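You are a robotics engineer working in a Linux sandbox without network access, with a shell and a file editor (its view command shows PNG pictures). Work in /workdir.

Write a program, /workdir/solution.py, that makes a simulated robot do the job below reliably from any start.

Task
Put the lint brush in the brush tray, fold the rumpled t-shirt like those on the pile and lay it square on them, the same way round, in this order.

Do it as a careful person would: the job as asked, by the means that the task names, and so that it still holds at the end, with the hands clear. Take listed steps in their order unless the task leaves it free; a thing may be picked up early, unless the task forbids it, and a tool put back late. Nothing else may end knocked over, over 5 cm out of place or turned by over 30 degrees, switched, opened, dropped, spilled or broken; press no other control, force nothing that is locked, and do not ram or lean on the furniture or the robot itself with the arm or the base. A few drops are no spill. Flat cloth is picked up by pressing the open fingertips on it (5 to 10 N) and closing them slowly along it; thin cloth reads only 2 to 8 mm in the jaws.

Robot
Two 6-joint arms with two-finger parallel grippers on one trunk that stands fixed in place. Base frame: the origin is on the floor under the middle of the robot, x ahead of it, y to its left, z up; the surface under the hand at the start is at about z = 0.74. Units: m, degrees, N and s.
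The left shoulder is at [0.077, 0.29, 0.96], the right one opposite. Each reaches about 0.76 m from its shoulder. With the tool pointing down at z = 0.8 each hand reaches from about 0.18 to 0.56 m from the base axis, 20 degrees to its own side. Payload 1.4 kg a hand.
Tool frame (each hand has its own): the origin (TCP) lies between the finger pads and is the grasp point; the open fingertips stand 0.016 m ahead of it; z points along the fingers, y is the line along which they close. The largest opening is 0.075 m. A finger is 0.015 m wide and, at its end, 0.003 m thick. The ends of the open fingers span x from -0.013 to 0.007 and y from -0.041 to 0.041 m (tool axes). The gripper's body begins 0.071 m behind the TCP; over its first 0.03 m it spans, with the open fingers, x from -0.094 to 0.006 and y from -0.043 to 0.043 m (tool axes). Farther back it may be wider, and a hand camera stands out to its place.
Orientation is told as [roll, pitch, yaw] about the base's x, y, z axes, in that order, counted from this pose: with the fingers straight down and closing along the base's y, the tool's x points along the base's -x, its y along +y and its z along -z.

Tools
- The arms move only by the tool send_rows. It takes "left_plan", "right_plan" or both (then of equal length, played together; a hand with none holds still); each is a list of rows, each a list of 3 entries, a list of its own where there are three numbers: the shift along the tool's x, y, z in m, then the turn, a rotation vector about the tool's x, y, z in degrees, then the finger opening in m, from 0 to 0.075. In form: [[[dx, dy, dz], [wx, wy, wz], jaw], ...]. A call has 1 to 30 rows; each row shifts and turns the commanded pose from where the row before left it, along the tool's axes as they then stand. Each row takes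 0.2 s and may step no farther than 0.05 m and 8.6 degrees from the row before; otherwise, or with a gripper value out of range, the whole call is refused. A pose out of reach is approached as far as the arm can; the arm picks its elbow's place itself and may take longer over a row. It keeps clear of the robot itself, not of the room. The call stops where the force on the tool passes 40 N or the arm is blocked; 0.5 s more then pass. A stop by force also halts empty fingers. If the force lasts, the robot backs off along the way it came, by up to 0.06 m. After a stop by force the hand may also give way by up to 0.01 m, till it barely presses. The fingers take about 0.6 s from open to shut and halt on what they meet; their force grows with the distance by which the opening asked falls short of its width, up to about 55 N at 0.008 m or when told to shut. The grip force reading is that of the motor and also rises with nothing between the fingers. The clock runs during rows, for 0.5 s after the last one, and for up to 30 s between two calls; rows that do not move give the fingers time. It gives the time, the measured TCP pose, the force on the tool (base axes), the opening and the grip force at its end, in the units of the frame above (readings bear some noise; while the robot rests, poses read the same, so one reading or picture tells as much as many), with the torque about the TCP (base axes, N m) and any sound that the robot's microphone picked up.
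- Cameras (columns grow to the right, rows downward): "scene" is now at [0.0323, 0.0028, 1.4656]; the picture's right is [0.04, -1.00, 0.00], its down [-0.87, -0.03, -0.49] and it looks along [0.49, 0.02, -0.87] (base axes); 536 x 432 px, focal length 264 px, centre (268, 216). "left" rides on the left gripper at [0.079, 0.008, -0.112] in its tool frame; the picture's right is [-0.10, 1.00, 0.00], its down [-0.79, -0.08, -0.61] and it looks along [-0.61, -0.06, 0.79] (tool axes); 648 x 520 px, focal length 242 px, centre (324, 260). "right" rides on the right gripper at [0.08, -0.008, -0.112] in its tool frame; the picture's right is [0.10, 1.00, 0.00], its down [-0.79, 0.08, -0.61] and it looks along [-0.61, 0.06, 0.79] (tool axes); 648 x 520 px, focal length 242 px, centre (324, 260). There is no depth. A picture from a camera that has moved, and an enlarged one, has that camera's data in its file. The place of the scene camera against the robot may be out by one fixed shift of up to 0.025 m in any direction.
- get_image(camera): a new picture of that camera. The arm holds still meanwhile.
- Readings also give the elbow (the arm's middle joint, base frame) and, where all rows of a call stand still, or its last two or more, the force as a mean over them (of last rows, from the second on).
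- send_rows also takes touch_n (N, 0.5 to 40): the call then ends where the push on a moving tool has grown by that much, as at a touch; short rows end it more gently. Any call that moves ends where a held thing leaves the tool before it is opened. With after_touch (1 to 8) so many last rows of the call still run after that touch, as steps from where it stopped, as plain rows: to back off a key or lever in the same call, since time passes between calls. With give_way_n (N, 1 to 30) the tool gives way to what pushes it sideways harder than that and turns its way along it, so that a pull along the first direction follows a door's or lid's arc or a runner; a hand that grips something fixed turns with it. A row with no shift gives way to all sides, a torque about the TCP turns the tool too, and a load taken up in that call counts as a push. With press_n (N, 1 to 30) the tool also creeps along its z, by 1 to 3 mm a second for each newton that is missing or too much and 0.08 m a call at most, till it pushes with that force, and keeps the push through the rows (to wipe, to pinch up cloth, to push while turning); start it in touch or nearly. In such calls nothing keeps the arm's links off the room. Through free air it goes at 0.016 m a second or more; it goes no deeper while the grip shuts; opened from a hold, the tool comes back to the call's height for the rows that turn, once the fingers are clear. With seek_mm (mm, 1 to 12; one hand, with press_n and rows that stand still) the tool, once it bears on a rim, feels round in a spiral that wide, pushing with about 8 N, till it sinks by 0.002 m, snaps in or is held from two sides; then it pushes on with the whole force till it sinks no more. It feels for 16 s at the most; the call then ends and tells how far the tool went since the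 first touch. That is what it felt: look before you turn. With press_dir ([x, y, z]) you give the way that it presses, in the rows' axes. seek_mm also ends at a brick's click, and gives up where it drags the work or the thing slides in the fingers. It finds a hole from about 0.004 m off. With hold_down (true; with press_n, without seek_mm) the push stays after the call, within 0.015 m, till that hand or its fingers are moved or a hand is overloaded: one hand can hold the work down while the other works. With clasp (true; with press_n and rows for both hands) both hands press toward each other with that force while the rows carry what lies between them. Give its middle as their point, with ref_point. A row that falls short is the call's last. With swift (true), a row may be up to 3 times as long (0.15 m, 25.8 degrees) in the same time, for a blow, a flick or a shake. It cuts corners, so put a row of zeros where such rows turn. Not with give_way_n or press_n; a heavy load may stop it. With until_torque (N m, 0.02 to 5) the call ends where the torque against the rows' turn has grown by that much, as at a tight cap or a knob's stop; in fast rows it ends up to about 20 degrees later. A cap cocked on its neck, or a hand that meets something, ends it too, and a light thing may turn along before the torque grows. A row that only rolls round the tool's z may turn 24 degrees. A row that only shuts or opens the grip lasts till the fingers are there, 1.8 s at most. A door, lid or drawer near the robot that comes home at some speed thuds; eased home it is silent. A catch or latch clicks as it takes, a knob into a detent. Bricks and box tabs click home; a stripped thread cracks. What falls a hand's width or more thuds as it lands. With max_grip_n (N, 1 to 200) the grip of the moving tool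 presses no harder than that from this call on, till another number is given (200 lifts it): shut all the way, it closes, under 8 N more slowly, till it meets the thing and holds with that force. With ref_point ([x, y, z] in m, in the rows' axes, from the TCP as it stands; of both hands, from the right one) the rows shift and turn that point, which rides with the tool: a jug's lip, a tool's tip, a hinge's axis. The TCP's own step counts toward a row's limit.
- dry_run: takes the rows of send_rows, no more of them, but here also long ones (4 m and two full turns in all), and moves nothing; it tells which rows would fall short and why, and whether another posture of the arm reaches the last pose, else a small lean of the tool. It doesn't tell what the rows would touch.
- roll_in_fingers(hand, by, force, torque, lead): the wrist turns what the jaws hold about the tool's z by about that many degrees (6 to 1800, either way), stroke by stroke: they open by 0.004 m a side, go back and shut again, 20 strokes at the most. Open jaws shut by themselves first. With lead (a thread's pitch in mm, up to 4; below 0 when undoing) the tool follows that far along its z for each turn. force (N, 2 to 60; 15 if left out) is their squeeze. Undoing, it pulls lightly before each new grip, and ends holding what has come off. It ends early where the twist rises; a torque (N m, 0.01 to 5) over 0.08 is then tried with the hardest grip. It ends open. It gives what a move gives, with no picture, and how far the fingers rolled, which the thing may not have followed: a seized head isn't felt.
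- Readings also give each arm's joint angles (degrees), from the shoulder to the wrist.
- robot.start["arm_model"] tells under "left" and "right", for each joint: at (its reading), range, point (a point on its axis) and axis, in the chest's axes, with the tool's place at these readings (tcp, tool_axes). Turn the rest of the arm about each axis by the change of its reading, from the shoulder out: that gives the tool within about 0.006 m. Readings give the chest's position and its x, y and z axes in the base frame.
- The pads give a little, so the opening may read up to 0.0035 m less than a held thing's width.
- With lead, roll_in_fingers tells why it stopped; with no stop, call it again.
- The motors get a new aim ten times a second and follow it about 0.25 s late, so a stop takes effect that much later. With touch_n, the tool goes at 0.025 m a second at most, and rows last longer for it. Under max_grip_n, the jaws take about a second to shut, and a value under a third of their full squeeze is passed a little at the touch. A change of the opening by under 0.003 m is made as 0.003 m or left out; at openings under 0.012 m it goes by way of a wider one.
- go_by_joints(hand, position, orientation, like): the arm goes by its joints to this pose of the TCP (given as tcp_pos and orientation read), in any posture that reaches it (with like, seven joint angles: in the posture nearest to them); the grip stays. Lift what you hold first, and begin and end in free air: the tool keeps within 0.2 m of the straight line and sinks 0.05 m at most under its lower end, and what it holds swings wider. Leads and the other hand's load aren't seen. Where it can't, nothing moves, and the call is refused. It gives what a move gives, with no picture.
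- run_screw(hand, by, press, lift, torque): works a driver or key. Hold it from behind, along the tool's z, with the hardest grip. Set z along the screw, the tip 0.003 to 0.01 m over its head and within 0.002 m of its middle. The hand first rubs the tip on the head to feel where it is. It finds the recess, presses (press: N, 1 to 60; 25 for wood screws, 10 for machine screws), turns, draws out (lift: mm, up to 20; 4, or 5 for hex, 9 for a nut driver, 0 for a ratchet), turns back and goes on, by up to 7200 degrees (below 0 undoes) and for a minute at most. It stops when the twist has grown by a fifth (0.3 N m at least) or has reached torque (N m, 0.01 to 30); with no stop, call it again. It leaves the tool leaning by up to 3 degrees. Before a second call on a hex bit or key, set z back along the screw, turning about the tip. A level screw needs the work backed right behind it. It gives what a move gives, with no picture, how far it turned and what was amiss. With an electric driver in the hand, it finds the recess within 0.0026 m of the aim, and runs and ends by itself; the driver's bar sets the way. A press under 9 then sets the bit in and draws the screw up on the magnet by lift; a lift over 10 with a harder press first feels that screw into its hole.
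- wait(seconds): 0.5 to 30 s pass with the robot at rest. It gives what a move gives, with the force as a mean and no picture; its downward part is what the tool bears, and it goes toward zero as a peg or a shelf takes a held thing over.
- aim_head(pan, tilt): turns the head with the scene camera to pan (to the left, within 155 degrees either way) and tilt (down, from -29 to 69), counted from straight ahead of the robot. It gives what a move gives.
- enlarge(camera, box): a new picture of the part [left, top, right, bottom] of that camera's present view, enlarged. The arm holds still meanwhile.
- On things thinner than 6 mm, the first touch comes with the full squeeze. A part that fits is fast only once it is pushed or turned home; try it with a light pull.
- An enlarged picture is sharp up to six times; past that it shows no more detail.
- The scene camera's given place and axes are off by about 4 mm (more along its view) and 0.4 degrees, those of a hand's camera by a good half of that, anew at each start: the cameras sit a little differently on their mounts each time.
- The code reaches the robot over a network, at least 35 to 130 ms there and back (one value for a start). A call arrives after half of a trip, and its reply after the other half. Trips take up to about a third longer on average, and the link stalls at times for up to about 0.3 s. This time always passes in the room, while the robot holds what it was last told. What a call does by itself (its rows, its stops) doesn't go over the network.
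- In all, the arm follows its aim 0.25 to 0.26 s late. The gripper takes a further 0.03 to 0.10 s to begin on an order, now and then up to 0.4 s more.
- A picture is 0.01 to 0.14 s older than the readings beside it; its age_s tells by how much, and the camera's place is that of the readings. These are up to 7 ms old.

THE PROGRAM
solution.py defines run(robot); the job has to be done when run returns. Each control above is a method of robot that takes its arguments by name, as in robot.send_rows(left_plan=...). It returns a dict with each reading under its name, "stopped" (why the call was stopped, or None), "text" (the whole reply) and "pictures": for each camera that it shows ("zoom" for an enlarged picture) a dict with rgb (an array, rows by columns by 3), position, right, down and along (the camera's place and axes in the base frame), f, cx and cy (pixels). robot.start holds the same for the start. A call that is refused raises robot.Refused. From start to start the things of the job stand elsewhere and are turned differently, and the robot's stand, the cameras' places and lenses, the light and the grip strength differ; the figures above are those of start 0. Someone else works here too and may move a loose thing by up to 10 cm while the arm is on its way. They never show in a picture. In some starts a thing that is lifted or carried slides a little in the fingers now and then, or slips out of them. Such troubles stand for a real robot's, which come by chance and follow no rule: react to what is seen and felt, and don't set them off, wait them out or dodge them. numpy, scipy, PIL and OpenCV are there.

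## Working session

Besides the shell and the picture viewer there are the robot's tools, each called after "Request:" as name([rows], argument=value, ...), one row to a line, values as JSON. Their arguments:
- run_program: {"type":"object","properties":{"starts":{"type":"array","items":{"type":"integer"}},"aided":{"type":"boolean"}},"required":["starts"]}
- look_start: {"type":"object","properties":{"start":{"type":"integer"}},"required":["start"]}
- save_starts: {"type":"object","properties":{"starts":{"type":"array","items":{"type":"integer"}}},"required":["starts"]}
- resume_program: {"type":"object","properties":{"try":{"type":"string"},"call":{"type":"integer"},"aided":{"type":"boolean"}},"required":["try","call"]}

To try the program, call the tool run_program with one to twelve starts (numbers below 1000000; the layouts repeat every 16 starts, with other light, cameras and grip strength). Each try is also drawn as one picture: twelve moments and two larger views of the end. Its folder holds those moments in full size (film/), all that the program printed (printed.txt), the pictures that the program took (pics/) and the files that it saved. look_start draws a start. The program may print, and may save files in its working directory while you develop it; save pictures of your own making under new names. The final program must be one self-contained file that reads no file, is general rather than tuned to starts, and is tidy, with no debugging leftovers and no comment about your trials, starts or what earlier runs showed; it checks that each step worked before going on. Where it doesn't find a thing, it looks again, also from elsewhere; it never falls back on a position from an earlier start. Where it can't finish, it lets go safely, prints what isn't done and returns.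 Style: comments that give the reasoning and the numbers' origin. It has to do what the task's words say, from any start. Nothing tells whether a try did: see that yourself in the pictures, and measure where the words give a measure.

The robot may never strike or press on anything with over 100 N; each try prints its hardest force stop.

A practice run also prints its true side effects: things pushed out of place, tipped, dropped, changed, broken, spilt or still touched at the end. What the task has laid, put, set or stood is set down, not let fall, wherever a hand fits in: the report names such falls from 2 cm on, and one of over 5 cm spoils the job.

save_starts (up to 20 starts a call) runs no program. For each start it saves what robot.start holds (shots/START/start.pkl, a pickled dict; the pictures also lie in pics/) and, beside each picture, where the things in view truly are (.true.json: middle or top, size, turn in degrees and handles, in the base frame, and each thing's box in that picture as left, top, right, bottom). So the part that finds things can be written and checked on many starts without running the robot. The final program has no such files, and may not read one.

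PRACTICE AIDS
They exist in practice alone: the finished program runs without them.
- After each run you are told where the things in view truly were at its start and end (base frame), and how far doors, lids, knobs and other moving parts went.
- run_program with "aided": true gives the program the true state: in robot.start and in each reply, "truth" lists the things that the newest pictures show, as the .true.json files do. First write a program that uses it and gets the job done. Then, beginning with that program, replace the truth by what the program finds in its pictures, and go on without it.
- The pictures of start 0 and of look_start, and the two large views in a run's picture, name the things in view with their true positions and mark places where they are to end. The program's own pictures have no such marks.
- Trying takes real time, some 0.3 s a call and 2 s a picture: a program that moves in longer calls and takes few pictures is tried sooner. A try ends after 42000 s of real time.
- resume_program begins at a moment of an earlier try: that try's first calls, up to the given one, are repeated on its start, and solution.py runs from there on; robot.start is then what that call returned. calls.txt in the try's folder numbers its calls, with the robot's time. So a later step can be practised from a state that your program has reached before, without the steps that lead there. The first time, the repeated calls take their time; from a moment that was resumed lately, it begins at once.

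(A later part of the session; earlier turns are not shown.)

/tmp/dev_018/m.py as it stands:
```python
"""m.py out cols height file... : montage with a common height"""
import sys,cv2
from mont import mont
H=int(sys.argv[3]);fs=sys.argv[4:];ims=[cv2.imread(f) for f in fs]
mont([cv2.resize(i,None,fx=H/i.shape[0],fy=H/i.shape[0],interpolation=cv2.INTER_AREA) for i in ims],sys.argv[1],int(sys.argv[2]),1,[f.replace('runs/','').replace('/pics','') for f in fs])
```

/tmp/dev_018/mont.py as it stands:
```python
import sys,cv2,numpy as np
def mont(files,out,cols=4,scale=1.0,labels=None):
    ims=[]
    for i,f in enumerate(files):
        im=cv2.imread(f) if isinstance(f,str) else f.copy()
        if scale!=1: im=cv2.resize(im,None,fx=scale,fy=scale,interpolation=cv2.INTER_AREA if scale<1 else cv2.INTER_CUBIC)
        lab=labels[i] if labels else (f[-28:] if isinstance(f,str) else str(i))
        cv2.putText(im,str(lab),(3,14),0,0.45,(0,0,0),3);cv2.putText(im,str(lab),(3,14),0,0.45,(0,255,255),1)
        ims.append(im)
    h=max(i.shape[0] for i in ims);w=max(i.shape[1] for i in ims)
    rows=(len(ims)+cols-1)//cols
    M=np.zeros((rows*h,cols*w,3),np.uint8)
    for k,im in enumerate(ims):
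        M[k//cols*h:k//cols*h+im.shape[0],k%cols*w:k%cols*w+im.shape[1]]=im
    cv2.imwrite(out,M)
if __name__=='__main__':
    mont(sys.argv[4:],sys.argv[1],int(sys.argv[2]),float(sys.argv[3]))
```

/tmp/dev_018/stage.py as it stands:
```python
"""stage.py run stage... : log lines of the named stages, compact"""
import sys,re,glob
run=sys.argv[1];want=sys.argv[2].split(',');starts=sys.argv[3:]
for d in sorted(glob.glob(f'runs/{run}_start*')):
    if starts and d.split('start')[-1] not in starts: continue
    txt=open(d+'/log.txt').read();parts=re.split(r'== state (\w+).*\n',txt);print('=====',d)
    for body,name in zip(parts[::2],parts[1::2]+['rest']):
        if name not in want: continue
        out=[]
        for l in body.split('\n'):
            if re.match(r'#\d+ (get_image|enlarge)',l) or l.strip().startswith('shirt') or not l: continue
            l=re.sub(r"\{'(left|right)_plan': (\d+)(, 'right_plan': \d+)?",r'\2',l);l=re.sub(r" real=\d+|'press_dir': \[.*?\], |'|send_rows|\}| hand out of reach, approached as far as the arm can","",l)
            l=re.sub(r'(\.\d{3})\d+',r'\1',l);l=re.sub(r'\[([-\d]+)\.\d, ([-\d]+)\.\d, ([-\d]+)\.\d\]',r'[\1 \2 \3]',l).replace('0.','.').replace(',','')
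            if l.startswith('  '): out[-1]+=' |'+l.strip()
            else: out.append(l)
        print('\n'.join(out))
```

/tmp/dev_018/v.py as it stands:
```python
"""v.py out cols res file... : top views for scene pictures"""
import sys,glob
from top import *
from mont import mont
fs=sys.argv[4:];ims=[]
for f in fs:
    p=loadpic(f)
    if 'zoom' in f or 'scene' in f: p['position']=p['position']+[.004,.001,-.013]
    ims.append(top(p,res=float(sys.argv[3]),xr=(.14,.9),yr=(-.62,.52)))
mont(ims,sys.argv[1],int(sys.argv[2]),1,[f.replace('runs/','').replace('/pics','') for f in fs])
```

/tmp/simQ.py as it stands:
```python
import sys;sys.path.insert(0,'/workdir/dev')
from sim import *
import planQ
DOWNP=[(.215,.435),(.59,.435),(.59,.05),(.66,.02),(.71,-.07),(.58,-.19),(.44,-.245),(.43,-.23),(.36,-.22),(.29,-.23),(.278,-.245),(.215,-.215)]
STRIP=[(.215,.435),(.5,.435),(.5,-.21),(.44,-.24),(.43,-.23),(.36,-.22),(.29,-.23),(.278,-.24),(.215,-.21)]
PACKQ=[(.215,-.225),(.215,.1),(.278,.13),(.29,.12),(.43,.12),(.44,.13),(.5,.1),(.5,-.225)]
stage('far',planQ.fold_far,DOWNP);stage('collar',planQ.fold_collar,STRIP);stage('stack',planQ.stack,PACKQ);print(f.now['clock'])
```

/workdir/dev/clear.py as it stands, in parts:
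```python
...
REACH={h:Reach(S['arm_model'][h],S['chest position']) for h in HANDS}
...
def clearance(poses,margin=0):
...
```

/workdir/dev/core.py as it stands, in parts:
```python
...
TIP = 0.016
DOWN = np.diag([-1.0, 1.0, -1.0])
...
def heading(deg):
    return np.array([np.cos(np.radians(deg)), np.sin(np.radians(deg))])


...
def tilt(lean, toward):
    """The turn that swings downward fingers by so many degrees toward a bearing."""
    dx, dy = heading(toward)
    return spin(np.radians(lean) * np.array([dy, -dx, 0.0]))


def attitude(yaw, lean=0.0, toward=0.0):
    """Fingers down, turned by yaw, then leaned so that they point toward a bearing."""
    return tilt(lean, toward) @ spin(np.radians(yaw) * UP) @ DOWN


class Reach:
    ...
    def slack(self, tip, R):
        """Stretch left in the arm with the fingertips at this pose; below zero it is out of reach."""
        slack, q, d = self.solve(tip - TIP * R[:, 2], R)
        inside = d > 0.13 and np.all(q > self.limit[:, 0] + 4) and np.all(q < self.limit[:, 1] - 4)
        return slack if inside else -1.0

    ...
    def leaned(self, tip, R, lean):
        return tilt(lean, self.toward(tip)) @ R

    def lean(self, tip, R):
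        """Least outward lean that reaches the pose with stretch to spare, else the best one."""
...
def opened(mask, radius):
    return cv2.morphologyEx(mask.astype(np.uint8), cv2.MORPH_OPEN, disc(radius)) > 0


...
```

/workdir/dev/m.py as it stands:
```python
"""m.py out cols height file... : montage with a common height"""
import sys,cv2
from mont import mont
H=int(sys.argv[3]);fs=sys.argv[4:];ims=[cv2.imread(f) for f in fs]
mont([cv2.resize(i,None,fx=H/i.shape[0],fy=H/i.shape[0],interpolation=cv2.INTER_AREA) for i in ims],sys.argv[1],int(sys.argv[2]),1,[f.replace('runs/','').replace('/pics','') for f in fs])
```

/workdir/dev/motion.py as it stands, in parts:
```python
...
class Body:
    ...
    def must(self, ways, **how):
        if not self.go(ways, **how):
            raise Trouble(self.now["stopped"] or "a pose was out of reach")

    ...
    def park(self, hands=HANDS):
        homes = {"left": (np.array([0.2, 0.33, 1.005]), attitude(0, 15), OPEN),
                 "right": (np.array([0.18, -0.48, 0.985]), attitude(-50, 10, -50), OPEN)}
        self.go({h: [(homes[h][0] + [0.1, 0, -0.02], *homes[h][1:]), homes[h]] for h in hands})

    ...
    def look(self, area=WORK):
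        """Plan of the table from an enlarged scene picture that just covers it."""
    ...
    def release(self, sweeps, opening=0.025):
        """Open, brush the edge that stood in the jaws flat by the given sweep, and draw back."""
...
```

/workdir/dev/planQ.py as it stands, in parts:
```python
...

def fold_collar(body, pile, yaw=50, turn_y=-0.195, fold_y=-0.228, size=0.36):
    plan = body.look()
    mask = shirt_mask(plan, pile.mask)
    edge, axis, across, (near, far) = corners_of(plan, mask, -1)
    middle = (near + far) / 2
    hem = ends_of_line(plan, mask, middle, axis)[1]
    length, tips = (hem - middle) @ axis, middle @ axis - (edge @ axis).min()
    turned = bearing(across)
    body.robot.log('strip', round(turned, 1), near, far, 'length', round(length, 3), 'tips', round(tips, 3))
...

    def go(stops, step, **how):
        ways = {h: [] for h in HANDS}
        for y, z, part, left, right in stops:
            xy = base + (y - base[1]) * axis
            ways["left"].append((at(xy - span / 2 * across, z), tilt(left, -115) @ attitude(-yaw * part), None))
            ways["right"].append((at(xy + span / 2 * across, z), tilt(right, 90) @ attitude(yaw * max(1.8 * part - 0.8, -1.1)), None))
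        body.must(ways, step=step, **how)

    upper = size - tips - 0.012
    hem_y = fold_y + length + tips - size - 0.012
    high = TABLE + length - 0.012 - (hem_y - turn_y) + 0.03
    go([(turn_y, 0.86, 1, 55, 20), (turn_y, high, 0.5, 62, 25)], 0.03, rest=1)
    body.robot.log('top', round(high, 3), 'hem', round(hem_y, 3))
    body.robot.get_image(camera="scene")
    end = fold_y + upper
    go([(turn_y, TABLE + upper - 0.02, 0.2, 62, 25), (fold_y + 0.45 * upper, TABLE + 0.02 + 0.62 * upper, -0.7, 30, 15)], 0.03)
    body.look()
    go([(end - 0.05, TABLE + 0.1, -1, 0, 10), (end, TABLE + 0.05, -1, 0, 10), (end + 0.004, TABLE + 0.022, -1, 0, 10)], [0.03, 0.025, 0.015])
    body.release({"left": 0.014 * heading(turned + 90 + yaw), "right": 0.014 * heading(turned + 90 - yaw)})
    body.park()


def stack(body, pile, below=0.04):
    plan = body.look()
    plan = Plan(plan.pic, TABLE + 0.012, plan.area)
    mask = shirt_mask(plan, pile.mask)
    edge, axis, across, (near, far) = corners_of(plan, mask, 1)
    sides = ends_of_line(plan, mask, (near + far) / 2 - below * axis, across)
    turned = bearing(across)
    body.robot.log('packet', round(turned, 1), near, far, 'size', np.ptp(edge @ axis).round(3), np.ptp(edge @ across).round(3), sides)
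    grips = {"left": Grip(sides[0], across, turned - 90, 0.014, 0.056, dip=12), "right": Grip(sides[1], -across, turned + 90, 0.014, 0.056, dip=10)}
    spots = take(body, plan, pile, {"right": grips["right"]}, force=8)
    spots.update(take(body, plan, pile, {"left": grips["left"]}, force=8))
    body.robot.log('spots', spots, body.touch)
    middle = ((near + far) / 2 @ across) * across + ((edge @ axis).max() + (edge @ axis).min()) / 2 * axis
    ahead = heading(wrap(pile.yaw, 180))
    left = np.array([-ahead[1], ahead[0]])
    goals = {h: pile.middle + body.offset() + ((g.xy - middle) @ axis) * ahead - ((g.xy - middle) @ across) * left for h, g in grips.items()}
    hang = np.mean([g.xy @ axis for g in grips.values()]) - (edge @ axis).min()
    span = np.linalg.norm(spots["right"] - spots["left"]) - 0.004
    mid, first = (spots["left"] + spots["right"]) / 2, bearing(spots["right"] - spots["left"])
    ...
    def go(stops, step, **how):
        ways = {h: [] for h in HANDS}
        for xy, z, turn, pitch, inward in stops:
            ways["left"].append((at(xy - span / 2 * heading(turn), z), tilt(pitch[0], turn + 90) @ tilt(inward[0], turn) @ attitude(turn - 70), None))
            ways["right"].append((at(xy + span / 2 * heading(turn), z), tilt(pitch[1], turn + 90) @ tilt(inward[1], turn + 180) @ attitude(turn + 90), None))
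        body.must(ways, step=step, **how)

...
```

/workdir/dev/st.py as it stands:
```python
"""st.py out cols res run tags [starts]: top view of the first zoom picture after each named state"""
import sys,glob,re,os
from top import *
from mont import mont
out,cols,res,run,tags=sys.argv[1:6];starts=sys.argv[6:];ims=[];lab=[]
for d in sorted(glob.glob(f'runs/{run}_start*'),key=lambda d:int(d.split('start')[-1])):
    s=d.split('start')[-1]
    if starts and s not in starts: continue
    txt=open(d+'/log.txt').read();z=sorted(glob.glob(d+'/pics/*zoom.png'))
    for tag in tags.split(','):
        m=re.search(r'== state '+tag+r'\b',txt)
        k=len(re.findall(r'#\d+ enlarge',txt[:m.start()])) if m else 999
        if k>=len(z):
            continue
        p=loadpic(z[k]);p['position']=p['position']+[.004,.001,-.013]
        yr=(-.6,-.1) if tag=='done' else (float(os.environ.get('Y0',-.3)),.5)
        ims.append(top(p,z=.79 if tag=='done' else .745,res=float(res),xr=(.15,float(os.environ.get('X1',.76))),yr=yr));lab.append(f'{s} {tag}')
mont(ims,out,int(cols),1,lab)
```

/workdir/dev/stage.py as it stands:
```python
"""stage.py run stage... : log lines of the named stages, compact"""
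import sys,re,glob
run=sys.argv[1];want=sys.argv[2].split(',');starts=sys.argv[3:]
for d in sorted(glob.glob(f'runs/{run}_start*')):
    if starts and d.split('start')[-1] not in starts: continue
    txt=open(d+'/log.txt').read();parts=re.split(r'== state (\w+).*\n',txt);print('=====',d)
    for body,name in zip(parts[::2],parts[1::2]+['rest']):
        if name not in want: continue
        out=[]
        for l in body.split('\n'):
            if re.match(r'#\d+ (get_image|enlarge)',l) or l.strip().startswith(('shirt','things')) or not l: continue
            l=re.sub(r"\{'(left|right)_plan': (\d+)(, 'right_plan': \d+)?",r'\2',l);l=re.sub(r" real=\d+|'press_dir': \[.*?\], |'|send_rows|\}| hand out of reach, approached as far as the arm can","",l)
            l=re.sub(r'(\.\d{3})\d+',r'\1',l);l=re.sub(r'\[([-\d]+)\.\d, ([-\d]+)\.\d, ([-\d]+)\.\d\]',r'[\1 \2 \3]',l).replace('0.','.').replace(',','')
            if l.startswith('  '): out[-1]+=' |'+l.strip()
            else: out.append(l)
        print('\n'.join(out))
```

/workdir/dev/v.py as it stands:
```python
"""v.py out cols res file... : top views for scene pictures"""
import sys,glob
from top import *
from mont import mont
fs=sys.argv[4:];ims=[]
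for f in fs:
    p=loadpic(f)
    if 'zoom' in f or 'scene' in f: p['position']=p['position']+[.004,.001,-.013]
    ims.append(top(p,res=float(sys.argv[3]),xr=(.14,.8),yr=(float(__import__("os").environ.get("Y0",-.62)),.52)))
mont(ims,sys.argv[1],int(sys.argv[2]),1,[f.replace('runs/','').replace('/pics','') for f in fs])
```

Request:
resume_program(try="031_start0", call=115, aided=true)

```text
start 0: the program ran to its end; ended at 269 s after 41 calls; force stops 0; side effects: none; picture: runs/034_start0/film.png
truly, at the start (base frame, m): lint brush middle [0.439, 0.333, 0.752], turned -24.0 degrees; brush tray top [0.726, -0.392, 0.744], turned -59.0 degrees; cleanroom t-shirt middle [0.451, -0.041, 0.754], its own corners (two of the hem, then the upper outer ends) [[0.212, 0.164, 0.742], [0.201, -0.19, 0.764], [0.577, -0.237, 0.743], [0.594, 0.231, 0.747]], the middle of its top edge [0.597, -0.049, 0.77], 44% lying open; folded cleanroom t-shirt middle [0.367, -0.396, 0.769], turned -89.0 degrees; folded cleanroom t-shirt middle [0.385, -0.403, 0.749], turned -91.0 degrees
truly, at the end (base frame, m): lint brush middle [0.739, -0.386, 0.756], turned -57.0 degrees; brush tray top [0.726, -0.392, 0.744], turned -59.0 degrees; cleanroom t-shirt middle [0.356, -0.062, 0.758], its own corners (two of the hem, then the upper outer ends) [[0.346, 0.169, 0.747], [0.459, 0.157, 0.757], [0.52, -0.097, 0.754], [0.233, -0.051, 0.741]], the middle of its top edge [0.355, -0.128, 0.774], 31% lying open; folded cleanroom t-shirt middle [0.367, -0.396, 0.769], turned -89.0 degrees; folded cleanroom t-shirt middle [0.385, -0.403, 0.749], turned -91.0 degrees
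Trouble('a pose was out of reach') ['    body.must(ways, step=step, **how)', '    ~~~~~~~~~^^^^^^^^^^^^^^^^^^^^^^^^', '  File "/workdir/dev/motion.py", line 100, in must']
```

```bash
cd /workdir; python3 dev/stage.py 034 strip,rest | grep -v "^#[2-9] "; ls runs/034_start0/pics | grep png | tr '\n' ' '; P=runs/034_start0/pics; Y0=-.4 python3 dev/v.py view/a.png 3 .0015 $(ls $P/*zoom.png | sed -n 2,4p); python3 dev/m.py view/b.png 3 430 $P/*scene.png $(ls $P/*right.png | tail -1)
```

```text
===== runs/034_start0
far [.217 .105] 9.5 collar [np.float64(.058) np.float64(.22)] .282 corner [.588 .438] [ .666 -.124]
sight left [.578 .43 ] [ .004 -.003] .01
sight right [ .662 -.117] [-.008 -.006] .013
#10  2 t=212.1 |l [.559 .426 .78] [-1 -12 -17] F [0 -0 -4] w .002 g 34.0 |r [.635 -.131 .764] [0 -33 31] F [4 1 -4] w .002 g 33.7
#11  1 t=212.8 |r [.638 -.130 .802] [0 -34 31] F [-5 -1 -2] w .002 g 35.0
#12  13 t=216.0 |l [.438 .424 .799] [-5 -37 8] F [5 0 -2] w .002 g 33.5 |r [.401 -.123 .802] [7 -35 -12] F [4 2 -0] w .002 g 33.9
held {left: np.float64(.030) right: np.float64(.007)
#14  6 t=217.8 |l [.383 .426 .778] [-5 -38 8] F [0 -1 4] w .002 g 34.0 |r [.403 -.124 .782] [8 -36 -13] F [0 0 2] w .002 g 33.6
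#15  8 t=22.4 |l [.331 .425 .855] [-5 -37 9] F [1 -2 -4] w .025 g .2 |r [.357 -.127 .860] [7 -36 -13] F [1 -1 -2] w .024 g .0
#16  12 t=223.3 |l [.200 .331 1.030] [0 -15 0] F [1 -1 2] w .075 g .0 |r [.181 -.481 1.021] [-1 -11 -49] F [3 -2 2] w .074 g .0
strip 1.0 [ .236 -.224] [ .510 -.226] length .662 tips .026
#18  16 t=227.3 |l [.262 -.209 .819] [3 -20 -65] F [-4 16 -0] w .050 g .1
sight left [ .259 -.211] [-.005 -.017] .005
#20  2 t=228.3 |l [.244 -.215 .781] [3 -20 -65] F [2 -4 1] w .050 g .1
#21  1 t=229.1 |l [.246 -.215 .778] [3 -20 -65] F [-2 6 1] w .050 g .0
#22  2 t=23.0 |l [.244 -.216 .762] [3 -20 -65] F [-2 9 6] w .050 g .1
#23  10 press_n: 6 max_grip_n: 35 t=234.2 |l [.249 -.221 .761] [4 -22 -65] F [-1 1 8] w .002 g 33.4
#24  2 t=235.1 |l [.245 -.206 .778] [4 -17 -65] F [0 1 -3] w .002 g 32.9
#25  6 t=236.9 |l [.253 -.205 .787] [-43 -18 -42] F [-0 2 -0] w .002 g 33.2
#26  22 t=241.9 |r [.487 -.215 .826] [5 1 66] F [-6 -2 0] w .049 g .0
sight right [ .489 -.207] [-.021 -.008] .008
#28  2 t=242.9 |r [.473 -.216 .781] [5 1 66] F [1 -1 1] w .049 g .1
#29  2 t=243.9 |r [.473 -.215 .759] [5 1 66] F [3 -0 1] w .049 g .1
#30  10 press_n: 6 max_grip_n: 35 t=248.7 |r [.466 -.213 .759] [6 1 66] F [-2 -0 9] w .004 g 35.0
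#31  2 t=249.7 |r [.463 -.213 .795] [7 2 66] F [4 2 -2] w .004 g 34.5
#32  14 t=253.1 |l [.263 -.185 1.13] [-68 -8 -23] F [0 -0 -2] w .002 g 32.6 |r [.454 -.194 1.131] [31 -36 3] F [-0 0 -2] w .004 g 34.3
top 1.126 hem .088
#34  14 t=256.3 !!right: row 13 (row 13: the arm would meet the other arm; short by .014 m and 4.0 degrees) |l [.261 -.101 .989] [-24 24 22] F [3 -3 -0] w .002 g 32.7 |r [.457 -.113 .993] [16 10 -43] F [6 0 3] w .004 g 33.9
#35  12 t=259.3 |l [.273 -.105 .789] [-27 24 22] F [-0 -0 5] w .002 g 32.5 |r [.468 -.110 .781] [18 10 -43] F [-3 -0 5] w .004 g 33.8
#36  1 t=26.7 |l [.274 -.108 .791] [-28 25 21] F [-0 -0 5] w .044 g .1 |r [.468 -.107 .785] [18 10 -42] F [-1 0 0] w .044 g .1
#37  4 t=262.1 |l [.261 -.095 .921] [-22 26 24] F [-0 0 -3] w .045 g .1 |r [.461 -.113 .916] [16 11 -43] F [-0 0 -3] w .044 g .0
#38  13 t=265.2 |r [.178 -.476 .998] [0 -11 -51] F [1 -1 0] w .074 g .2
#39  13 t=268.4 |l [.189 .336 1.034] [1 -14 0] F [1 -0 0] w .075 g .1
144_zoom.png 146_left.png 147_right.png 158_zoom.png 162_zoom.png 164_left.png 174_right.png 180_scene.png 188_zoom.png 189_zoom.png 
```

View /workdir/view/a.png

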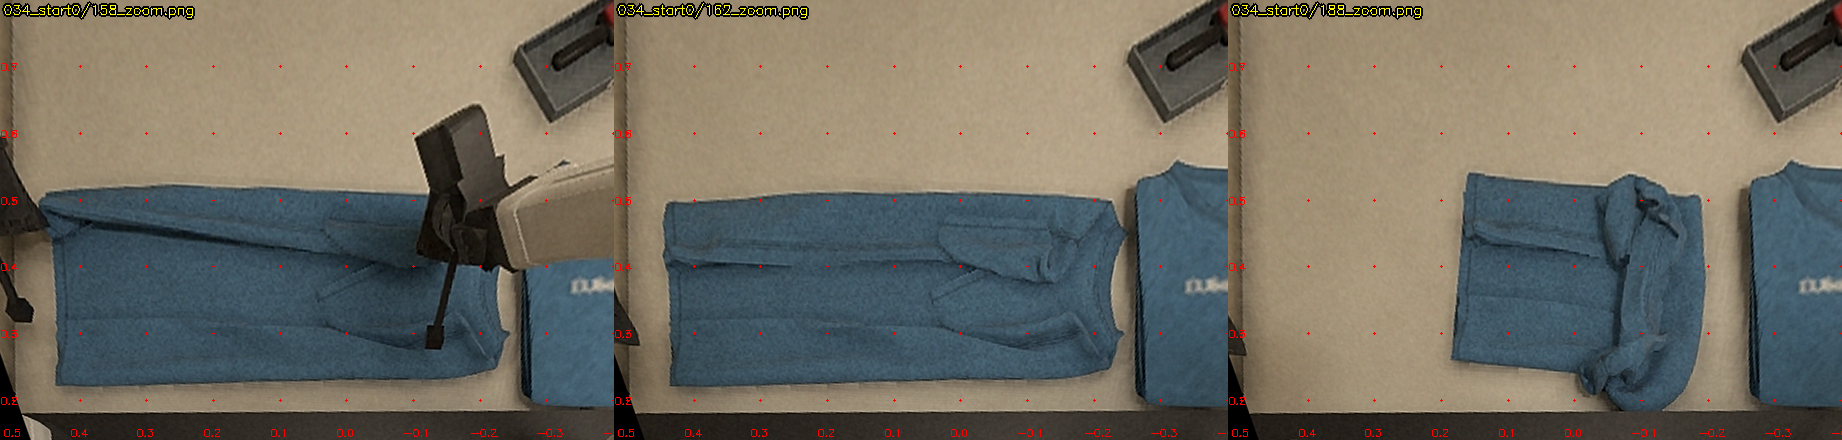

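View /workdir/view/b.png

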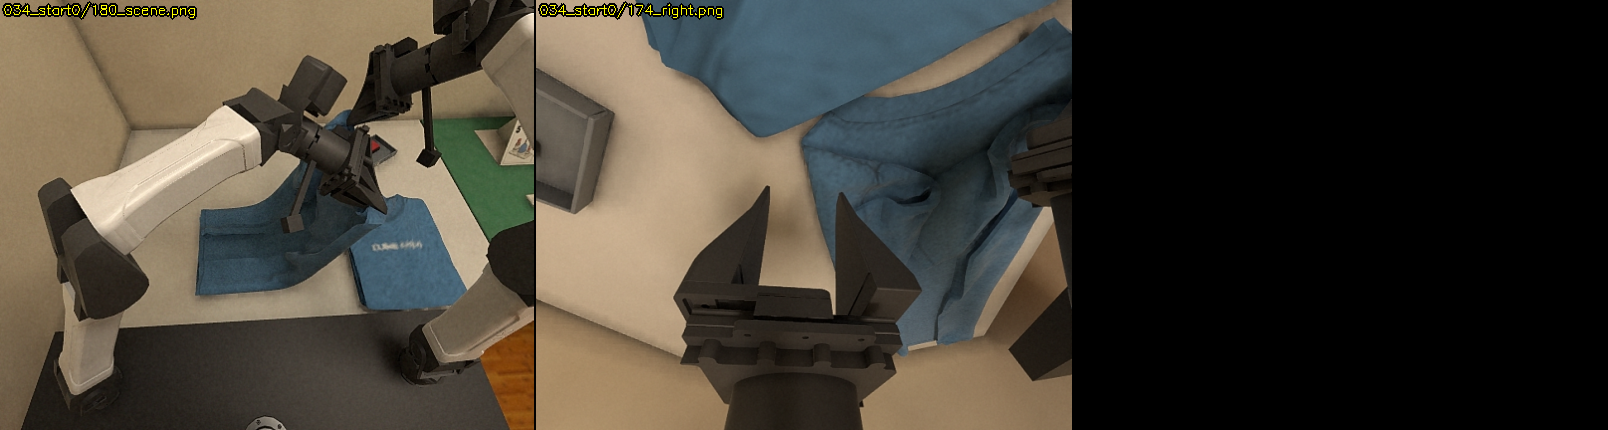

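```bash
cd /workdir; cat > /tmp/r4.py <<'E'
import sys;sys.path.insert(0,'/workdir/dev')
from clear import *
import itertools
E=lambda *e:Rotation.from_euler('xyz',e,degrees=True).as_matrix()@DOWN
print(clearance({'left':(np.array([.261,-.101,.989]),E(-24,24,22)),'right':(np.array([.457,-.113,.993]),E(16,10,-43))}))
print(clearance({'left':(np.array([.274,-.212,.783]),E(-43,-19,-42)),'right':(np.array([.41,-.239,.817]),E(6,2,49))}))
def fit(h,p,R):
    R=REACH[h].leaned(p,R,REACH[h].lean(p,R));return (p-TIP*R[:,2],R),REACH[h].slack(p,R)
for y,z,ll,rl in ((.1,.77,0,15),(.1,.77,35,15),(-.05,.93,50,25),(-.19,1.1,62,25)):
  print(y,z,ll,rl,'right yaw',list(range(-70,91,20)))
  for ly in range(-90,71,20):
    row=[]
    for ry in range(-70,91,20):
        a,sl=fit('left',np.array([.255,y,z]),tilt(ll,-90)@attitude(ly));b,sr=fit('right',np.array([.47,y,z]),tilt(rl,90)@attitude(ry))
        row.append('   -' if min(sl,sr)<.008 else '%4d'%(1000*clearance({'left':a,'right':b},.035)[0]))
    print('%4d'%ly,*row)
E
python3 /tmp/r4.py
```

```text
(np.float64(0.047053916709989846), 'Lrail-Rcam')
(np.float64(0.03103903852967465), 'Lneck-Rrail')
0.1 0.77 0 15 right yaw [-70, -50, -30, -10, 10, 30, 50, 70, 90]
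 -90   46   48   36   15   13   26   15    5   -3
 -70   39   42   21    1    3   18    7   -1  -11
 -50   37   39    9   -5   -1   14    5   -6  -15
 -30   27   27    5  -13  -12    9    6   -3  -13
 -10   22   22   -4  -17   -4   21   14    2   -7
  10   22   20   -2   -5    2   22   22   13    3
  30   27   27    5   -2   11   27   27   27   17
  50   41   33   11    8   25   41   41   41   32
  70   61   42   24   24   43   61   61   57   47
0.1 0.77 35 15 right yaw [-70, -50, -30, -10, 10, 30, 50, 70, 90]
 -90   48   48   33   30   46   48   48   48   48
 -70   54   42   24   25   42   54   54   54   47
 -50   28   28   17   13   28   28   28   28   28
 -30    8    8    8    8    8    8    8    8    8
 -10   -1   -1   -1   -1   -1   -1   -1   -1   -1
  10    8    8    8    8    8    8    8    8    8
  30   28   28   28   28   28   28   28   28   28
  50   50   50   48   50   50   50   50   50   50
  70   61   61   61   61   61   61   61   61   61
-0.05 0.93 50 25 right yaw [-70, -50, -30, -10, 10, 30, 50, 70, 90]
 -90   74   66   54   59   74   74   74   74   74
 -70   74   60   50   54   74   74   74   74   67
 -50   74   49   37   45   66   74   74   70   60
 -30   68   45   38   47   69   74   73   60   51
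 -10   74   56   50   57   74   74   74   64   55
  10   74   62   54   62   74   74   74   74   66
  30   74   72   65   73   74   74   74   74   72
  50   74   74   74   74   74   74   74   74   74
  70    -    -    -    -    -    -    -    -    -
-0.19 1.1 62 25 right yaw [-70, -50, -30, -10, 10, 30, 50, 70, 90]
 -90   52   37   42   55   63   59   53   48   46
 -70   48   34   40   54   66   64   58   54   49
 -50   36   24   34   53   66   69   56   47   41
 -30   37   26   36   53   66   64   51   41   36
 -10   48   35   40   54   66   69   58   48   44
  10   53   40   45   55   66   69   65   55   50
  30   61   51   54   55   66   69   65   63   58
  50    -    -    -    -    -    -    -    -    -
  70    -    -    -    -    -    -    -    -    -
```

```bash
cd /workdir; grep -o "^#[0-9]* .*real=[0-9]*" runs/034_start0/log.txt | sed -n '16p;34p;41p' | sed 's/{.*}//'; tail -2 runs/034_start0/calls.txt; python3 - <<'E'
s=open('dev/planQ.py').read()
a=s.index("    def go(stops, step, **how):\n        ways = {h: [] for h in HANDS}\n        for y, z, part");b=s.index("def stack")
s=s[:a]+'''    def go(stops, step, **how):
        ways = {h: [] for h in HANDS}
        for y, z, left, right in stops:
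            xy = base + (y - base[1]) * axis
            ways["left"].append((at(xy - span / 2 * across, z), tilt(left[1], -100) @ attitude(left[0]), None))
            ways["right"].append((at(xy + span / 2 * across, z), tilt(right[1], 90) @ attitude(right[0]), None))
        body.must(ways, step=step, **how)

    upper = size - tips - 0.012
    hem_y = fold_y + length + tips - size - 0.012
    high, poses = 1.17, ((-30, 65), (35, 25))
    go([(turn_y, 0.86, (-45, 55), (55, 20)), (turn_y, high, *poses)], 0.035)
    for attempt in range(3):
        now = body.look()
        seen = hem_of(now, middle, axis, across)
        body.robot.log('top', round(high, 3), 'hem', round(hem_y, 3), seen)
        if seen[1] - hem_y < 0.008 or attempt == 2:
            break
        high = min(high + seen[1] - hem_y, 1.27)
        go([(turn_y, high, *poses)], 0.02)
    fold_y += seen[1] - hem_y
    base = base + across * 0.5 * np.clip((seen - middle) @ across, -0.02, 0.02)
    end = fold_y + upper
    go([(fold_y, TABLE + upper + 0.06, (0, 65), (10, 25)), (fold_y, TABLE + upper, (20, 60), (-10, 25)), (fold_y + 0.45 * upper, TABLE + 0.025 + 0.62 * upper, (50, 50), (-58, 25))], 0.03)
    body.look()
    go([(end - 0.05, TABLE + 0.1, (55, 30), (-62, 20)), (end, TABLE + 0.05, (55, 20), (-62, 15)), (end + 0.004, TABLE + 0.022, (55, 20), (-62, 15))], [0.03, 0.025, 0.015])
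    body.release({"left": 0.016 * heading(turned + 155), "right": 0.016 * heading(turned + 25)})
    body.park()


def hem_of(plan, middle, axis, across):
    """The middle of the strip's left end."""
    points = plan.xy[opened(plan.blue, 0.004)]
    up, side = (points - middle) @ axis, (points - middle) @ across
    end = np.median([up[np.abs(side - s) < 0.004].max() for s in np.linspace(-0.09, 0.09, 7) if np.any(np.abs(side - s) < 0.004)])
    last = side[(up > end - 0.05) & (up < end - 0.015)]
    return middle + end * axis + np.mean(np.percentile(last, [1, 99])) * across


'''+s[b:]
s=s.replace("turn_y=-0.195, fold_y=-0.228","turn_y=-0.21, fold_y=-0.222")
open('dev/planQ.py','w').write(s)
E
sed -i 's/^stage(.far.*/planQ.hem_of=lambda plan,m,a,c:np.array([m[0],.09])\n&/' /tmp/simQ.py; python3 /tmp/simQ.py
```

```text
#16 send_rows  t=223.3 real=242
#34 send_rows  t=256.3 real=700
#41 enlarge  t=None real=791
155 268.4 s enlarge
156 268.5 s enlarge
[ 0.36881494 -0.389617  ] 0.3566902160644531 0.2831850891113281 0.8615261912345886
-- far from call 1
-- collar from call 10
CLOSE call 11 0.012 left platform 0 [[0.24, -0.19, 0.78], [0.18, -0.48, 1.0]]
CLOSE call 12 0.012 left platform 1 [[0.24, -0.19, 0.75], [0.18, -0.48, 1.0]]
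CLOSE call 13 0.012 left platform 9 [[0.24, -0.19, 0.75], [0.18, -0.48, 1.0]]
CLOSE call 14 0.013 left platform 0 [[0.24, -0.19, 0.79], [0.18, -0.48, 1.0]]
-- stack from call 28
CLOSE call 37 0.008 Lfore-Rupper 1 [[0.23, 0.06, 0.83], [0.5, 0.04, 0.82]]
112.6
```

Request:
resume_program(try="031_start0", call=115, aided=true)

```text
start 0: the program ran to its end; ended at 308 s after 57 calls; force stops 0; side effects: none; picture: runs/035_start0/film.png
truly, at the start (base frame, m): lint brush middle [0.439, 0.333, 0.752], turned -24.0 degrees; brush tray top [0.726, -0.392, 0.744], turned -59.0 degrees; cleanroom t-shirt middle [0.451, -0.041, 0.754], its own corners (two of the hem, then the upper outer ends) [[0.212, 0.164, 0.742], [0.201, -0.19, 0.764], [0.577, -0.237, 0.743], [0.594, 0.231, 0.747]], the middle of its top edge [0.597, -0.049, 0.77], 44% lying open; folded cleanroom t-shirt middle [0.367, -0.396, 0.769], turned -89.0 degrees; folded cleanroom t-shirt middle [0.385, -0.403, 0.749], turned -91.0 degrees
truly, at the end (base frame, m): lint brush middle [0.739, -0.386, 0.756], turned -57.0 degrees; brush tray top [0.726, -0.392, 0.744], turned -59.0 degrees; cleanroom t-shirt middle [0.375, -0.055, 0.755], its own corners (two of the hem, then the upper outer ends) [[0.357, 0.065, 0.747], [0.486, 0.058, 0.75], [0.491, -0.062, 0.748], [0.299, -0.044, 0.752]], the middle of its top edge [0.359, 0.146, 0.742], 34% lying open; folded cleanroom t-shirt middle [0.367, -0.396, 0.769], turned -89.0 degrees; folded cleanroom t-shirt middle [0.385, -0.403, 0.749], turned -91.0 degrees
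Trouble('a pose was out of reach') ['    self.must(ways)', '    ~~~~~~~~~^^^^^^', '  File "/workdir/dev/motion.py", line 100, in must']
```

```bash
cd /workdir; python3 dev/stage.py 035 packet,rest | grep -v "^#2[0-9] "| cut -c1-220; P=runs/035_start0/pics; ls $P | grep png | tr '\n' ' '; Y0=-.35 python3 dev/v.py view/a.png 3 .0014 $(ls $P/*zoom.png | sed -n '3,8p')
```

```text
===== runs/035_start0
strip 1.3 [ .236 -.225   ] [ .515 -.224] length .662 tips .027
#18  16 t=228.1 |l [.263 -.21 .818] [3 -20 -64] F [-5 16 -0] w .050 g .0
sight left [ .259 -.211] [-.005 -.013] .008
sight right [ .491 -.206] [-.027 -.009] .002
#30  2 t=245.2 |r [.476 -.213 .772] [4 0 66] F [-0 -0 2] w .050 g .0
#31  10 press_n: 6 max_grip_n: 35 t=249.4 |r [.470 -.211 .759] [6 1 66] F [-2 -0 7] w .003 g 34.2
#32  2 t=25.3 |r [.462 -.213 .795] [7 2 66] F [0 0 -3] w .003 g 33.8
#33  12 t=253.3 |l [.261 -.201 1.172] [-68 -23 -16] F [-2 2 -5] w .003 g 34.4 |r [.454 -.208 1.172] [-1 -51 46] F [-4 0 -7] w .003 g 33.8
top 1.17 hem .095 [.400 .116]
#35  8 t=255.5 |l [.258 -.198 1.203] [-72 -25 -14] F [-3 3 -3] w .003 g 34.4 |r [.450 -.208 1.204] [-8 -57 52] F [-6 -0 -8] w .003 g 33.8
top 1.192 hem .095 [.406 .076]
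#37  24 t=261.1 |l [.271 -.091 .978] [-31 39 38] F [4 -2 0] w .003 g 33.1 |r [.465 -.101 .984] [16 20 -53] F [-5 -2 0] w .003 g 32.9
#39  11 t=263.9 |l [.267 .073 .797] [-11 17 52] F [-1 -0 3] w .003 g 32.9 |r [.461 .072 .786] [6 12 -60] F [-6 -3 0] w .003 g 32.6
#40  8 t=271.3 |l [.245 .101 .879] [-7 17 53] F [0 -2 -3] w .025 g .1 |r [.477 .070 .865] [12 13 -59] F [11 7 0] w .025 g .1
#41  17 t=275.3 |l [.200 .330 1.039] [1 -15 -0] F [2 -2 3] w .075 g .1 |r [.182 -.478 1.017] [-1 -10 -49] F [2 -3 3] w .075 g .1
packet -.1 [.199 .128] [.540 .064] size .38 .352 (array([.199 .056]) array([.544 .056]))
#43  27 t=281.4 |r [.521 .035 .807] [16 -49 77] F [-4 -2 0] w .055 g .1
sight right [.53  .056] [ .002 -.008] .056
#45  2 t=282.4 |r [.538 .018 .778] [15 -49 77] F [-16 -4 1] w .055 g .0
#46  2 t=283.3 |r [.540 .019 .760] [15 -49 77] F [-3 -0 2] w .055 g .2
#47  10 press_n: 8 max_grip_n: 35 t=288.7 |r [.546 .027 .752] [15 -54 78] F [-7 -3 10] w .002 g 34.4
#48  2 t=289.7 |r [.534 .016 .764] [19 -49 75] F [12 3 -3] w .002 g 34.0
#49  1 t=29.4 |r [.534 .015 .795] [19 -49 75] F [-0 -0 -3] w .002 g 33.4
#50  17 t=294.5 !!left: row 17 (row 17: the arm would meet the robots body; short by .01 m and .0 degrees) |l [.236 .056 .833] [13 24 -84] F [1 1 0] w .075 g .2
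#51  2 t=295.6 |r [.539 .015 .775] [13 -52 79] F [10 3 -0] w .002 g 34.4
#52  1 t=298.0 |l [.236 .054 .831] [13 24 -84] F [-1 2 0] w .044 g .0 |r [.538 .015 .773] [13 -51 79] F [-3 -0 0] w .044 g .1
#53  4 t=299.4 |l [.260 .052 .912] [12 24 -84] F [-1 0 -4] w .044 g .2 |r [.540 .019 .919] [-3 -58 94] F [9 3 0] w .044 g .0
#54  15 t=302.9 |l [.197 .328 1.015] [-0 -15 0] F [2 -2 3] w .072 g .0
#55  21 t=307.7 |r [.181 -.478 1.022] [-1 -10 -49] F [3 -1 3] w .074 g .0
144_zoom.png 146_left.png 147_right.png 158_zoom.png 162_zoom.png 165_left.png 173_right.png 181_zoom.png 184_zoom.png 186_zoom.png 191_zoom.png 193_right.png 207_zoom.png 208_zoom.png 
```

View /workdir/view/a.png

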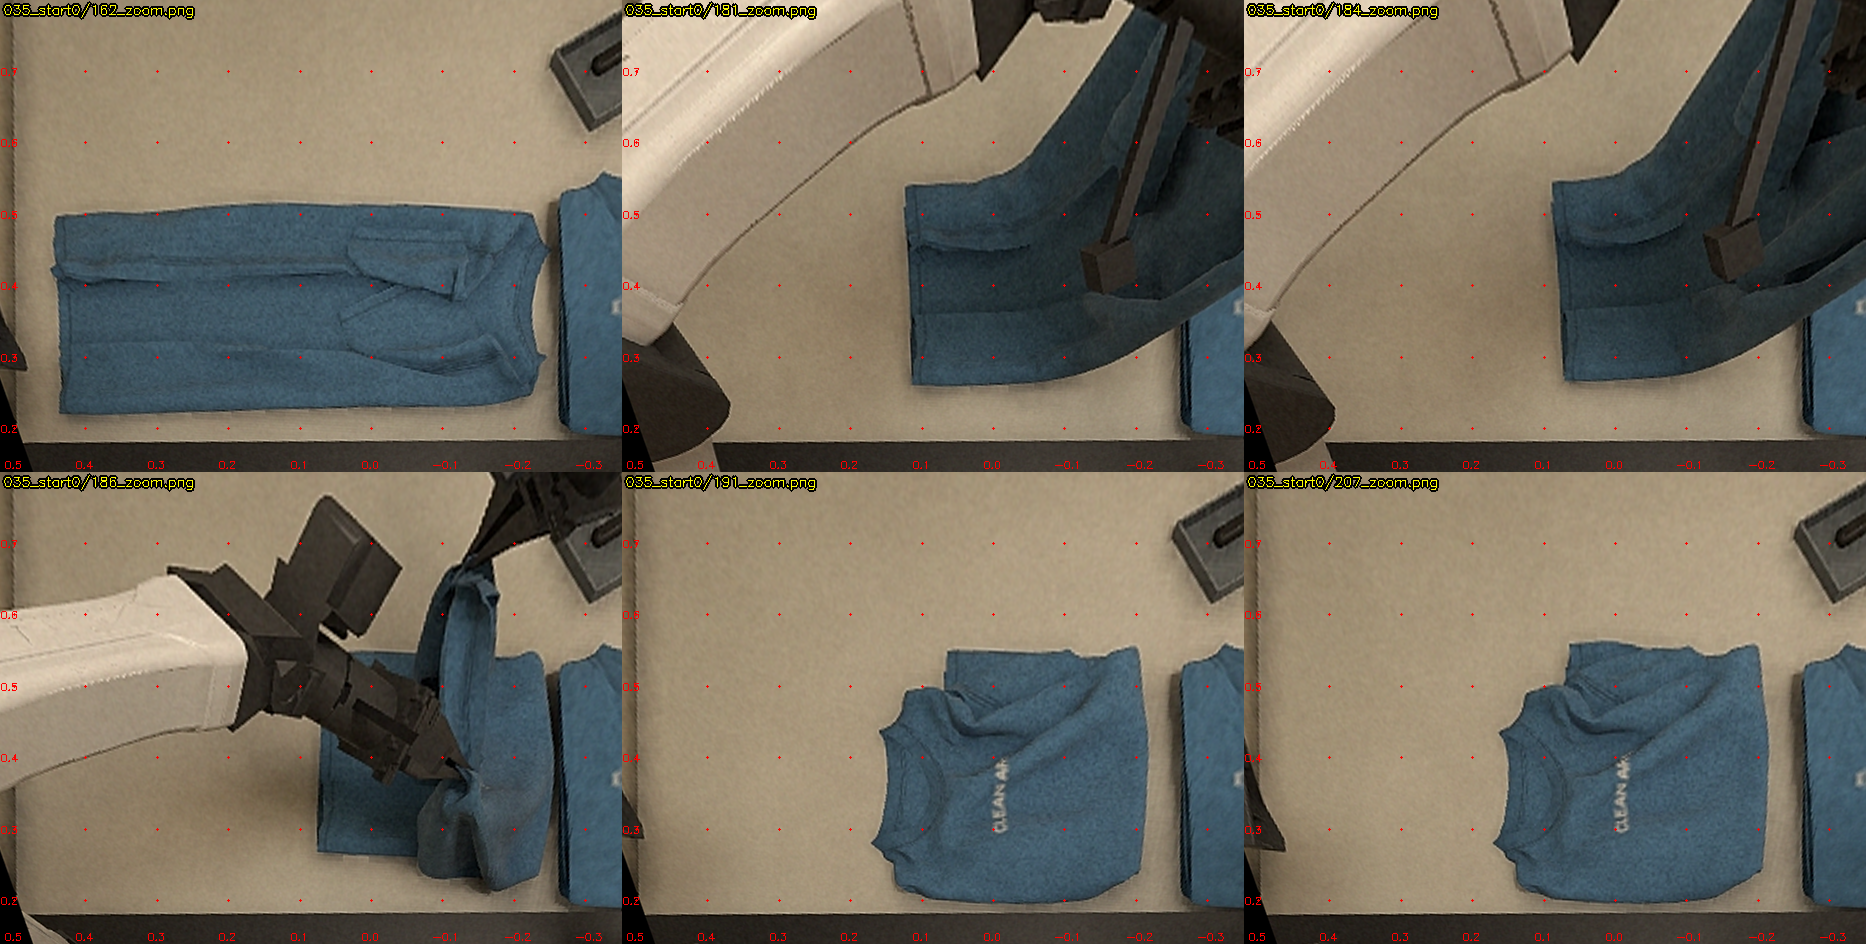

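```bash
cd /workdir; python3 dev/stage.py 031 pleat,packet 0 | grep -v "^#1[34][3-8] "| cut -c1-200; X1=.62 python3 dev/st.py view/a.png 2 0.001 031 pleat,packet 0 2
```

```text
===== runs/031_start0
strip 92.3 87.6 .251 [ .357 -.226] [.357 .434]
#131  25 t=23.5 |l [.482 .238 .827] [-3 -0 -89] F [-3 1 1] w .051 g .1 |r [.233 .151 .820] [-4 -24 93] F [-3 -8 -0] w .051 g .1
sight left [.476 .24 ] [-.002 -.003] .008
sight right [.242 .17 ] [.006 .003] .006
#139  13 t=242.7 |l [.473 -.052 .796] [8 -11 -91] F [-6 5 0] w .003 g 33.2 |r [.251 -.131 .812] [-7 -25 93] F [-0 1 3] w .003 g 34.1
#140  7 t=244.8 |l [.471 -.046 .877] [12 -14 -92] F [6 -5 0] w .024 g .1 |r [.23 -.156 .892] [-4 -24 92] F [-2 0 -3] w .024 g .0
#141  20 t=249.4 |l [.199 .335 1.028] [0 -15 -0] F [2 -2 4] w .074 g .1 |r [.181 -.480 1.025] [-1 -10 -49] F [3 -3 2] w .074 g .1
hem {left: array([.504 .134]) right: array([.222 .106]) {left: array([.465  .138]) right: array([.259 .110])
sight right [.261 .097] [ .002 -.008] .008
#149  2 t=261.9 |r [.265 .086 .792] [-5 10 5] F [-3 -5 -2] w .004 g 33.9
#150  7 t=263.9 |r [.269 .078 .791] [39 -8 24] F [3 3 -2] w .004 g 33.9
#151  12 t=266.8 |l [.468 .129 .818] [-3 -1 -4] F [-10 4 0] w .054 g .1
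sight left [.467 .124] [-.015 -.005] .013
#153  2 t=267.9 |l [.456 .120 .781] [-3 -2 -4] F [1 -0 1] w .054 g .1
#154  1 t=268.6 |l [.447 .123 .772] [-3 -0 -4] F [4 -0 0] w .054 g .1
#155  1 t=269.4 |l [.449 .122 .776] [-3 -0 -4] F [-3 2 -0] w .054 g .1
#156  2 t=27.3 |l [.456 .119 .762] [-3 -2 -4] F [1 0 2] w .054 g .1
#157  10 press_n: 6 max_grip_n: 35 t=274.3 |l [.456 .112 .759] [-5 -2 -4] F [-1 0 8] w .004 g 34.4
#158  2 t=275.2 |l [.445 .118 .793] [-4 0 -4] F [-2 1 -3] w .004 g 34.4
#159  12 t=278.2 |l [.443 .178 1.119] [-15 -42 -30] F [-1 -1 -3] w .004 g 34.2 |r [.261 .155 1.116] [45 -28 23] F [4 5 2] w .004 g 34.0
#161  20 t=282.8 |l [.456 -.146 .795] [-26 -23 -26] F [-0 1 3] w .004 g 33.7 |r [.262 -.161 .797] [9 5 36] F [0 1 1] w .004 g 33.6
#162  9 t=29.1 |l [.443 -.147 .862] [-28 -28 -25] F [12 -11 1] w .025 g .0 |r [.266 -.192 .881] [9 7 36] F [-0 1 -2] w .024 g .0
#163  15 t=293.8 |l [.199 .333 1.028] [0 -16 -0] F [2 -3 3] w .074 g .0 |r [.182 -.48 1.020] [-1 -10 -49] F [2 -2 2] w .074 g .0
```

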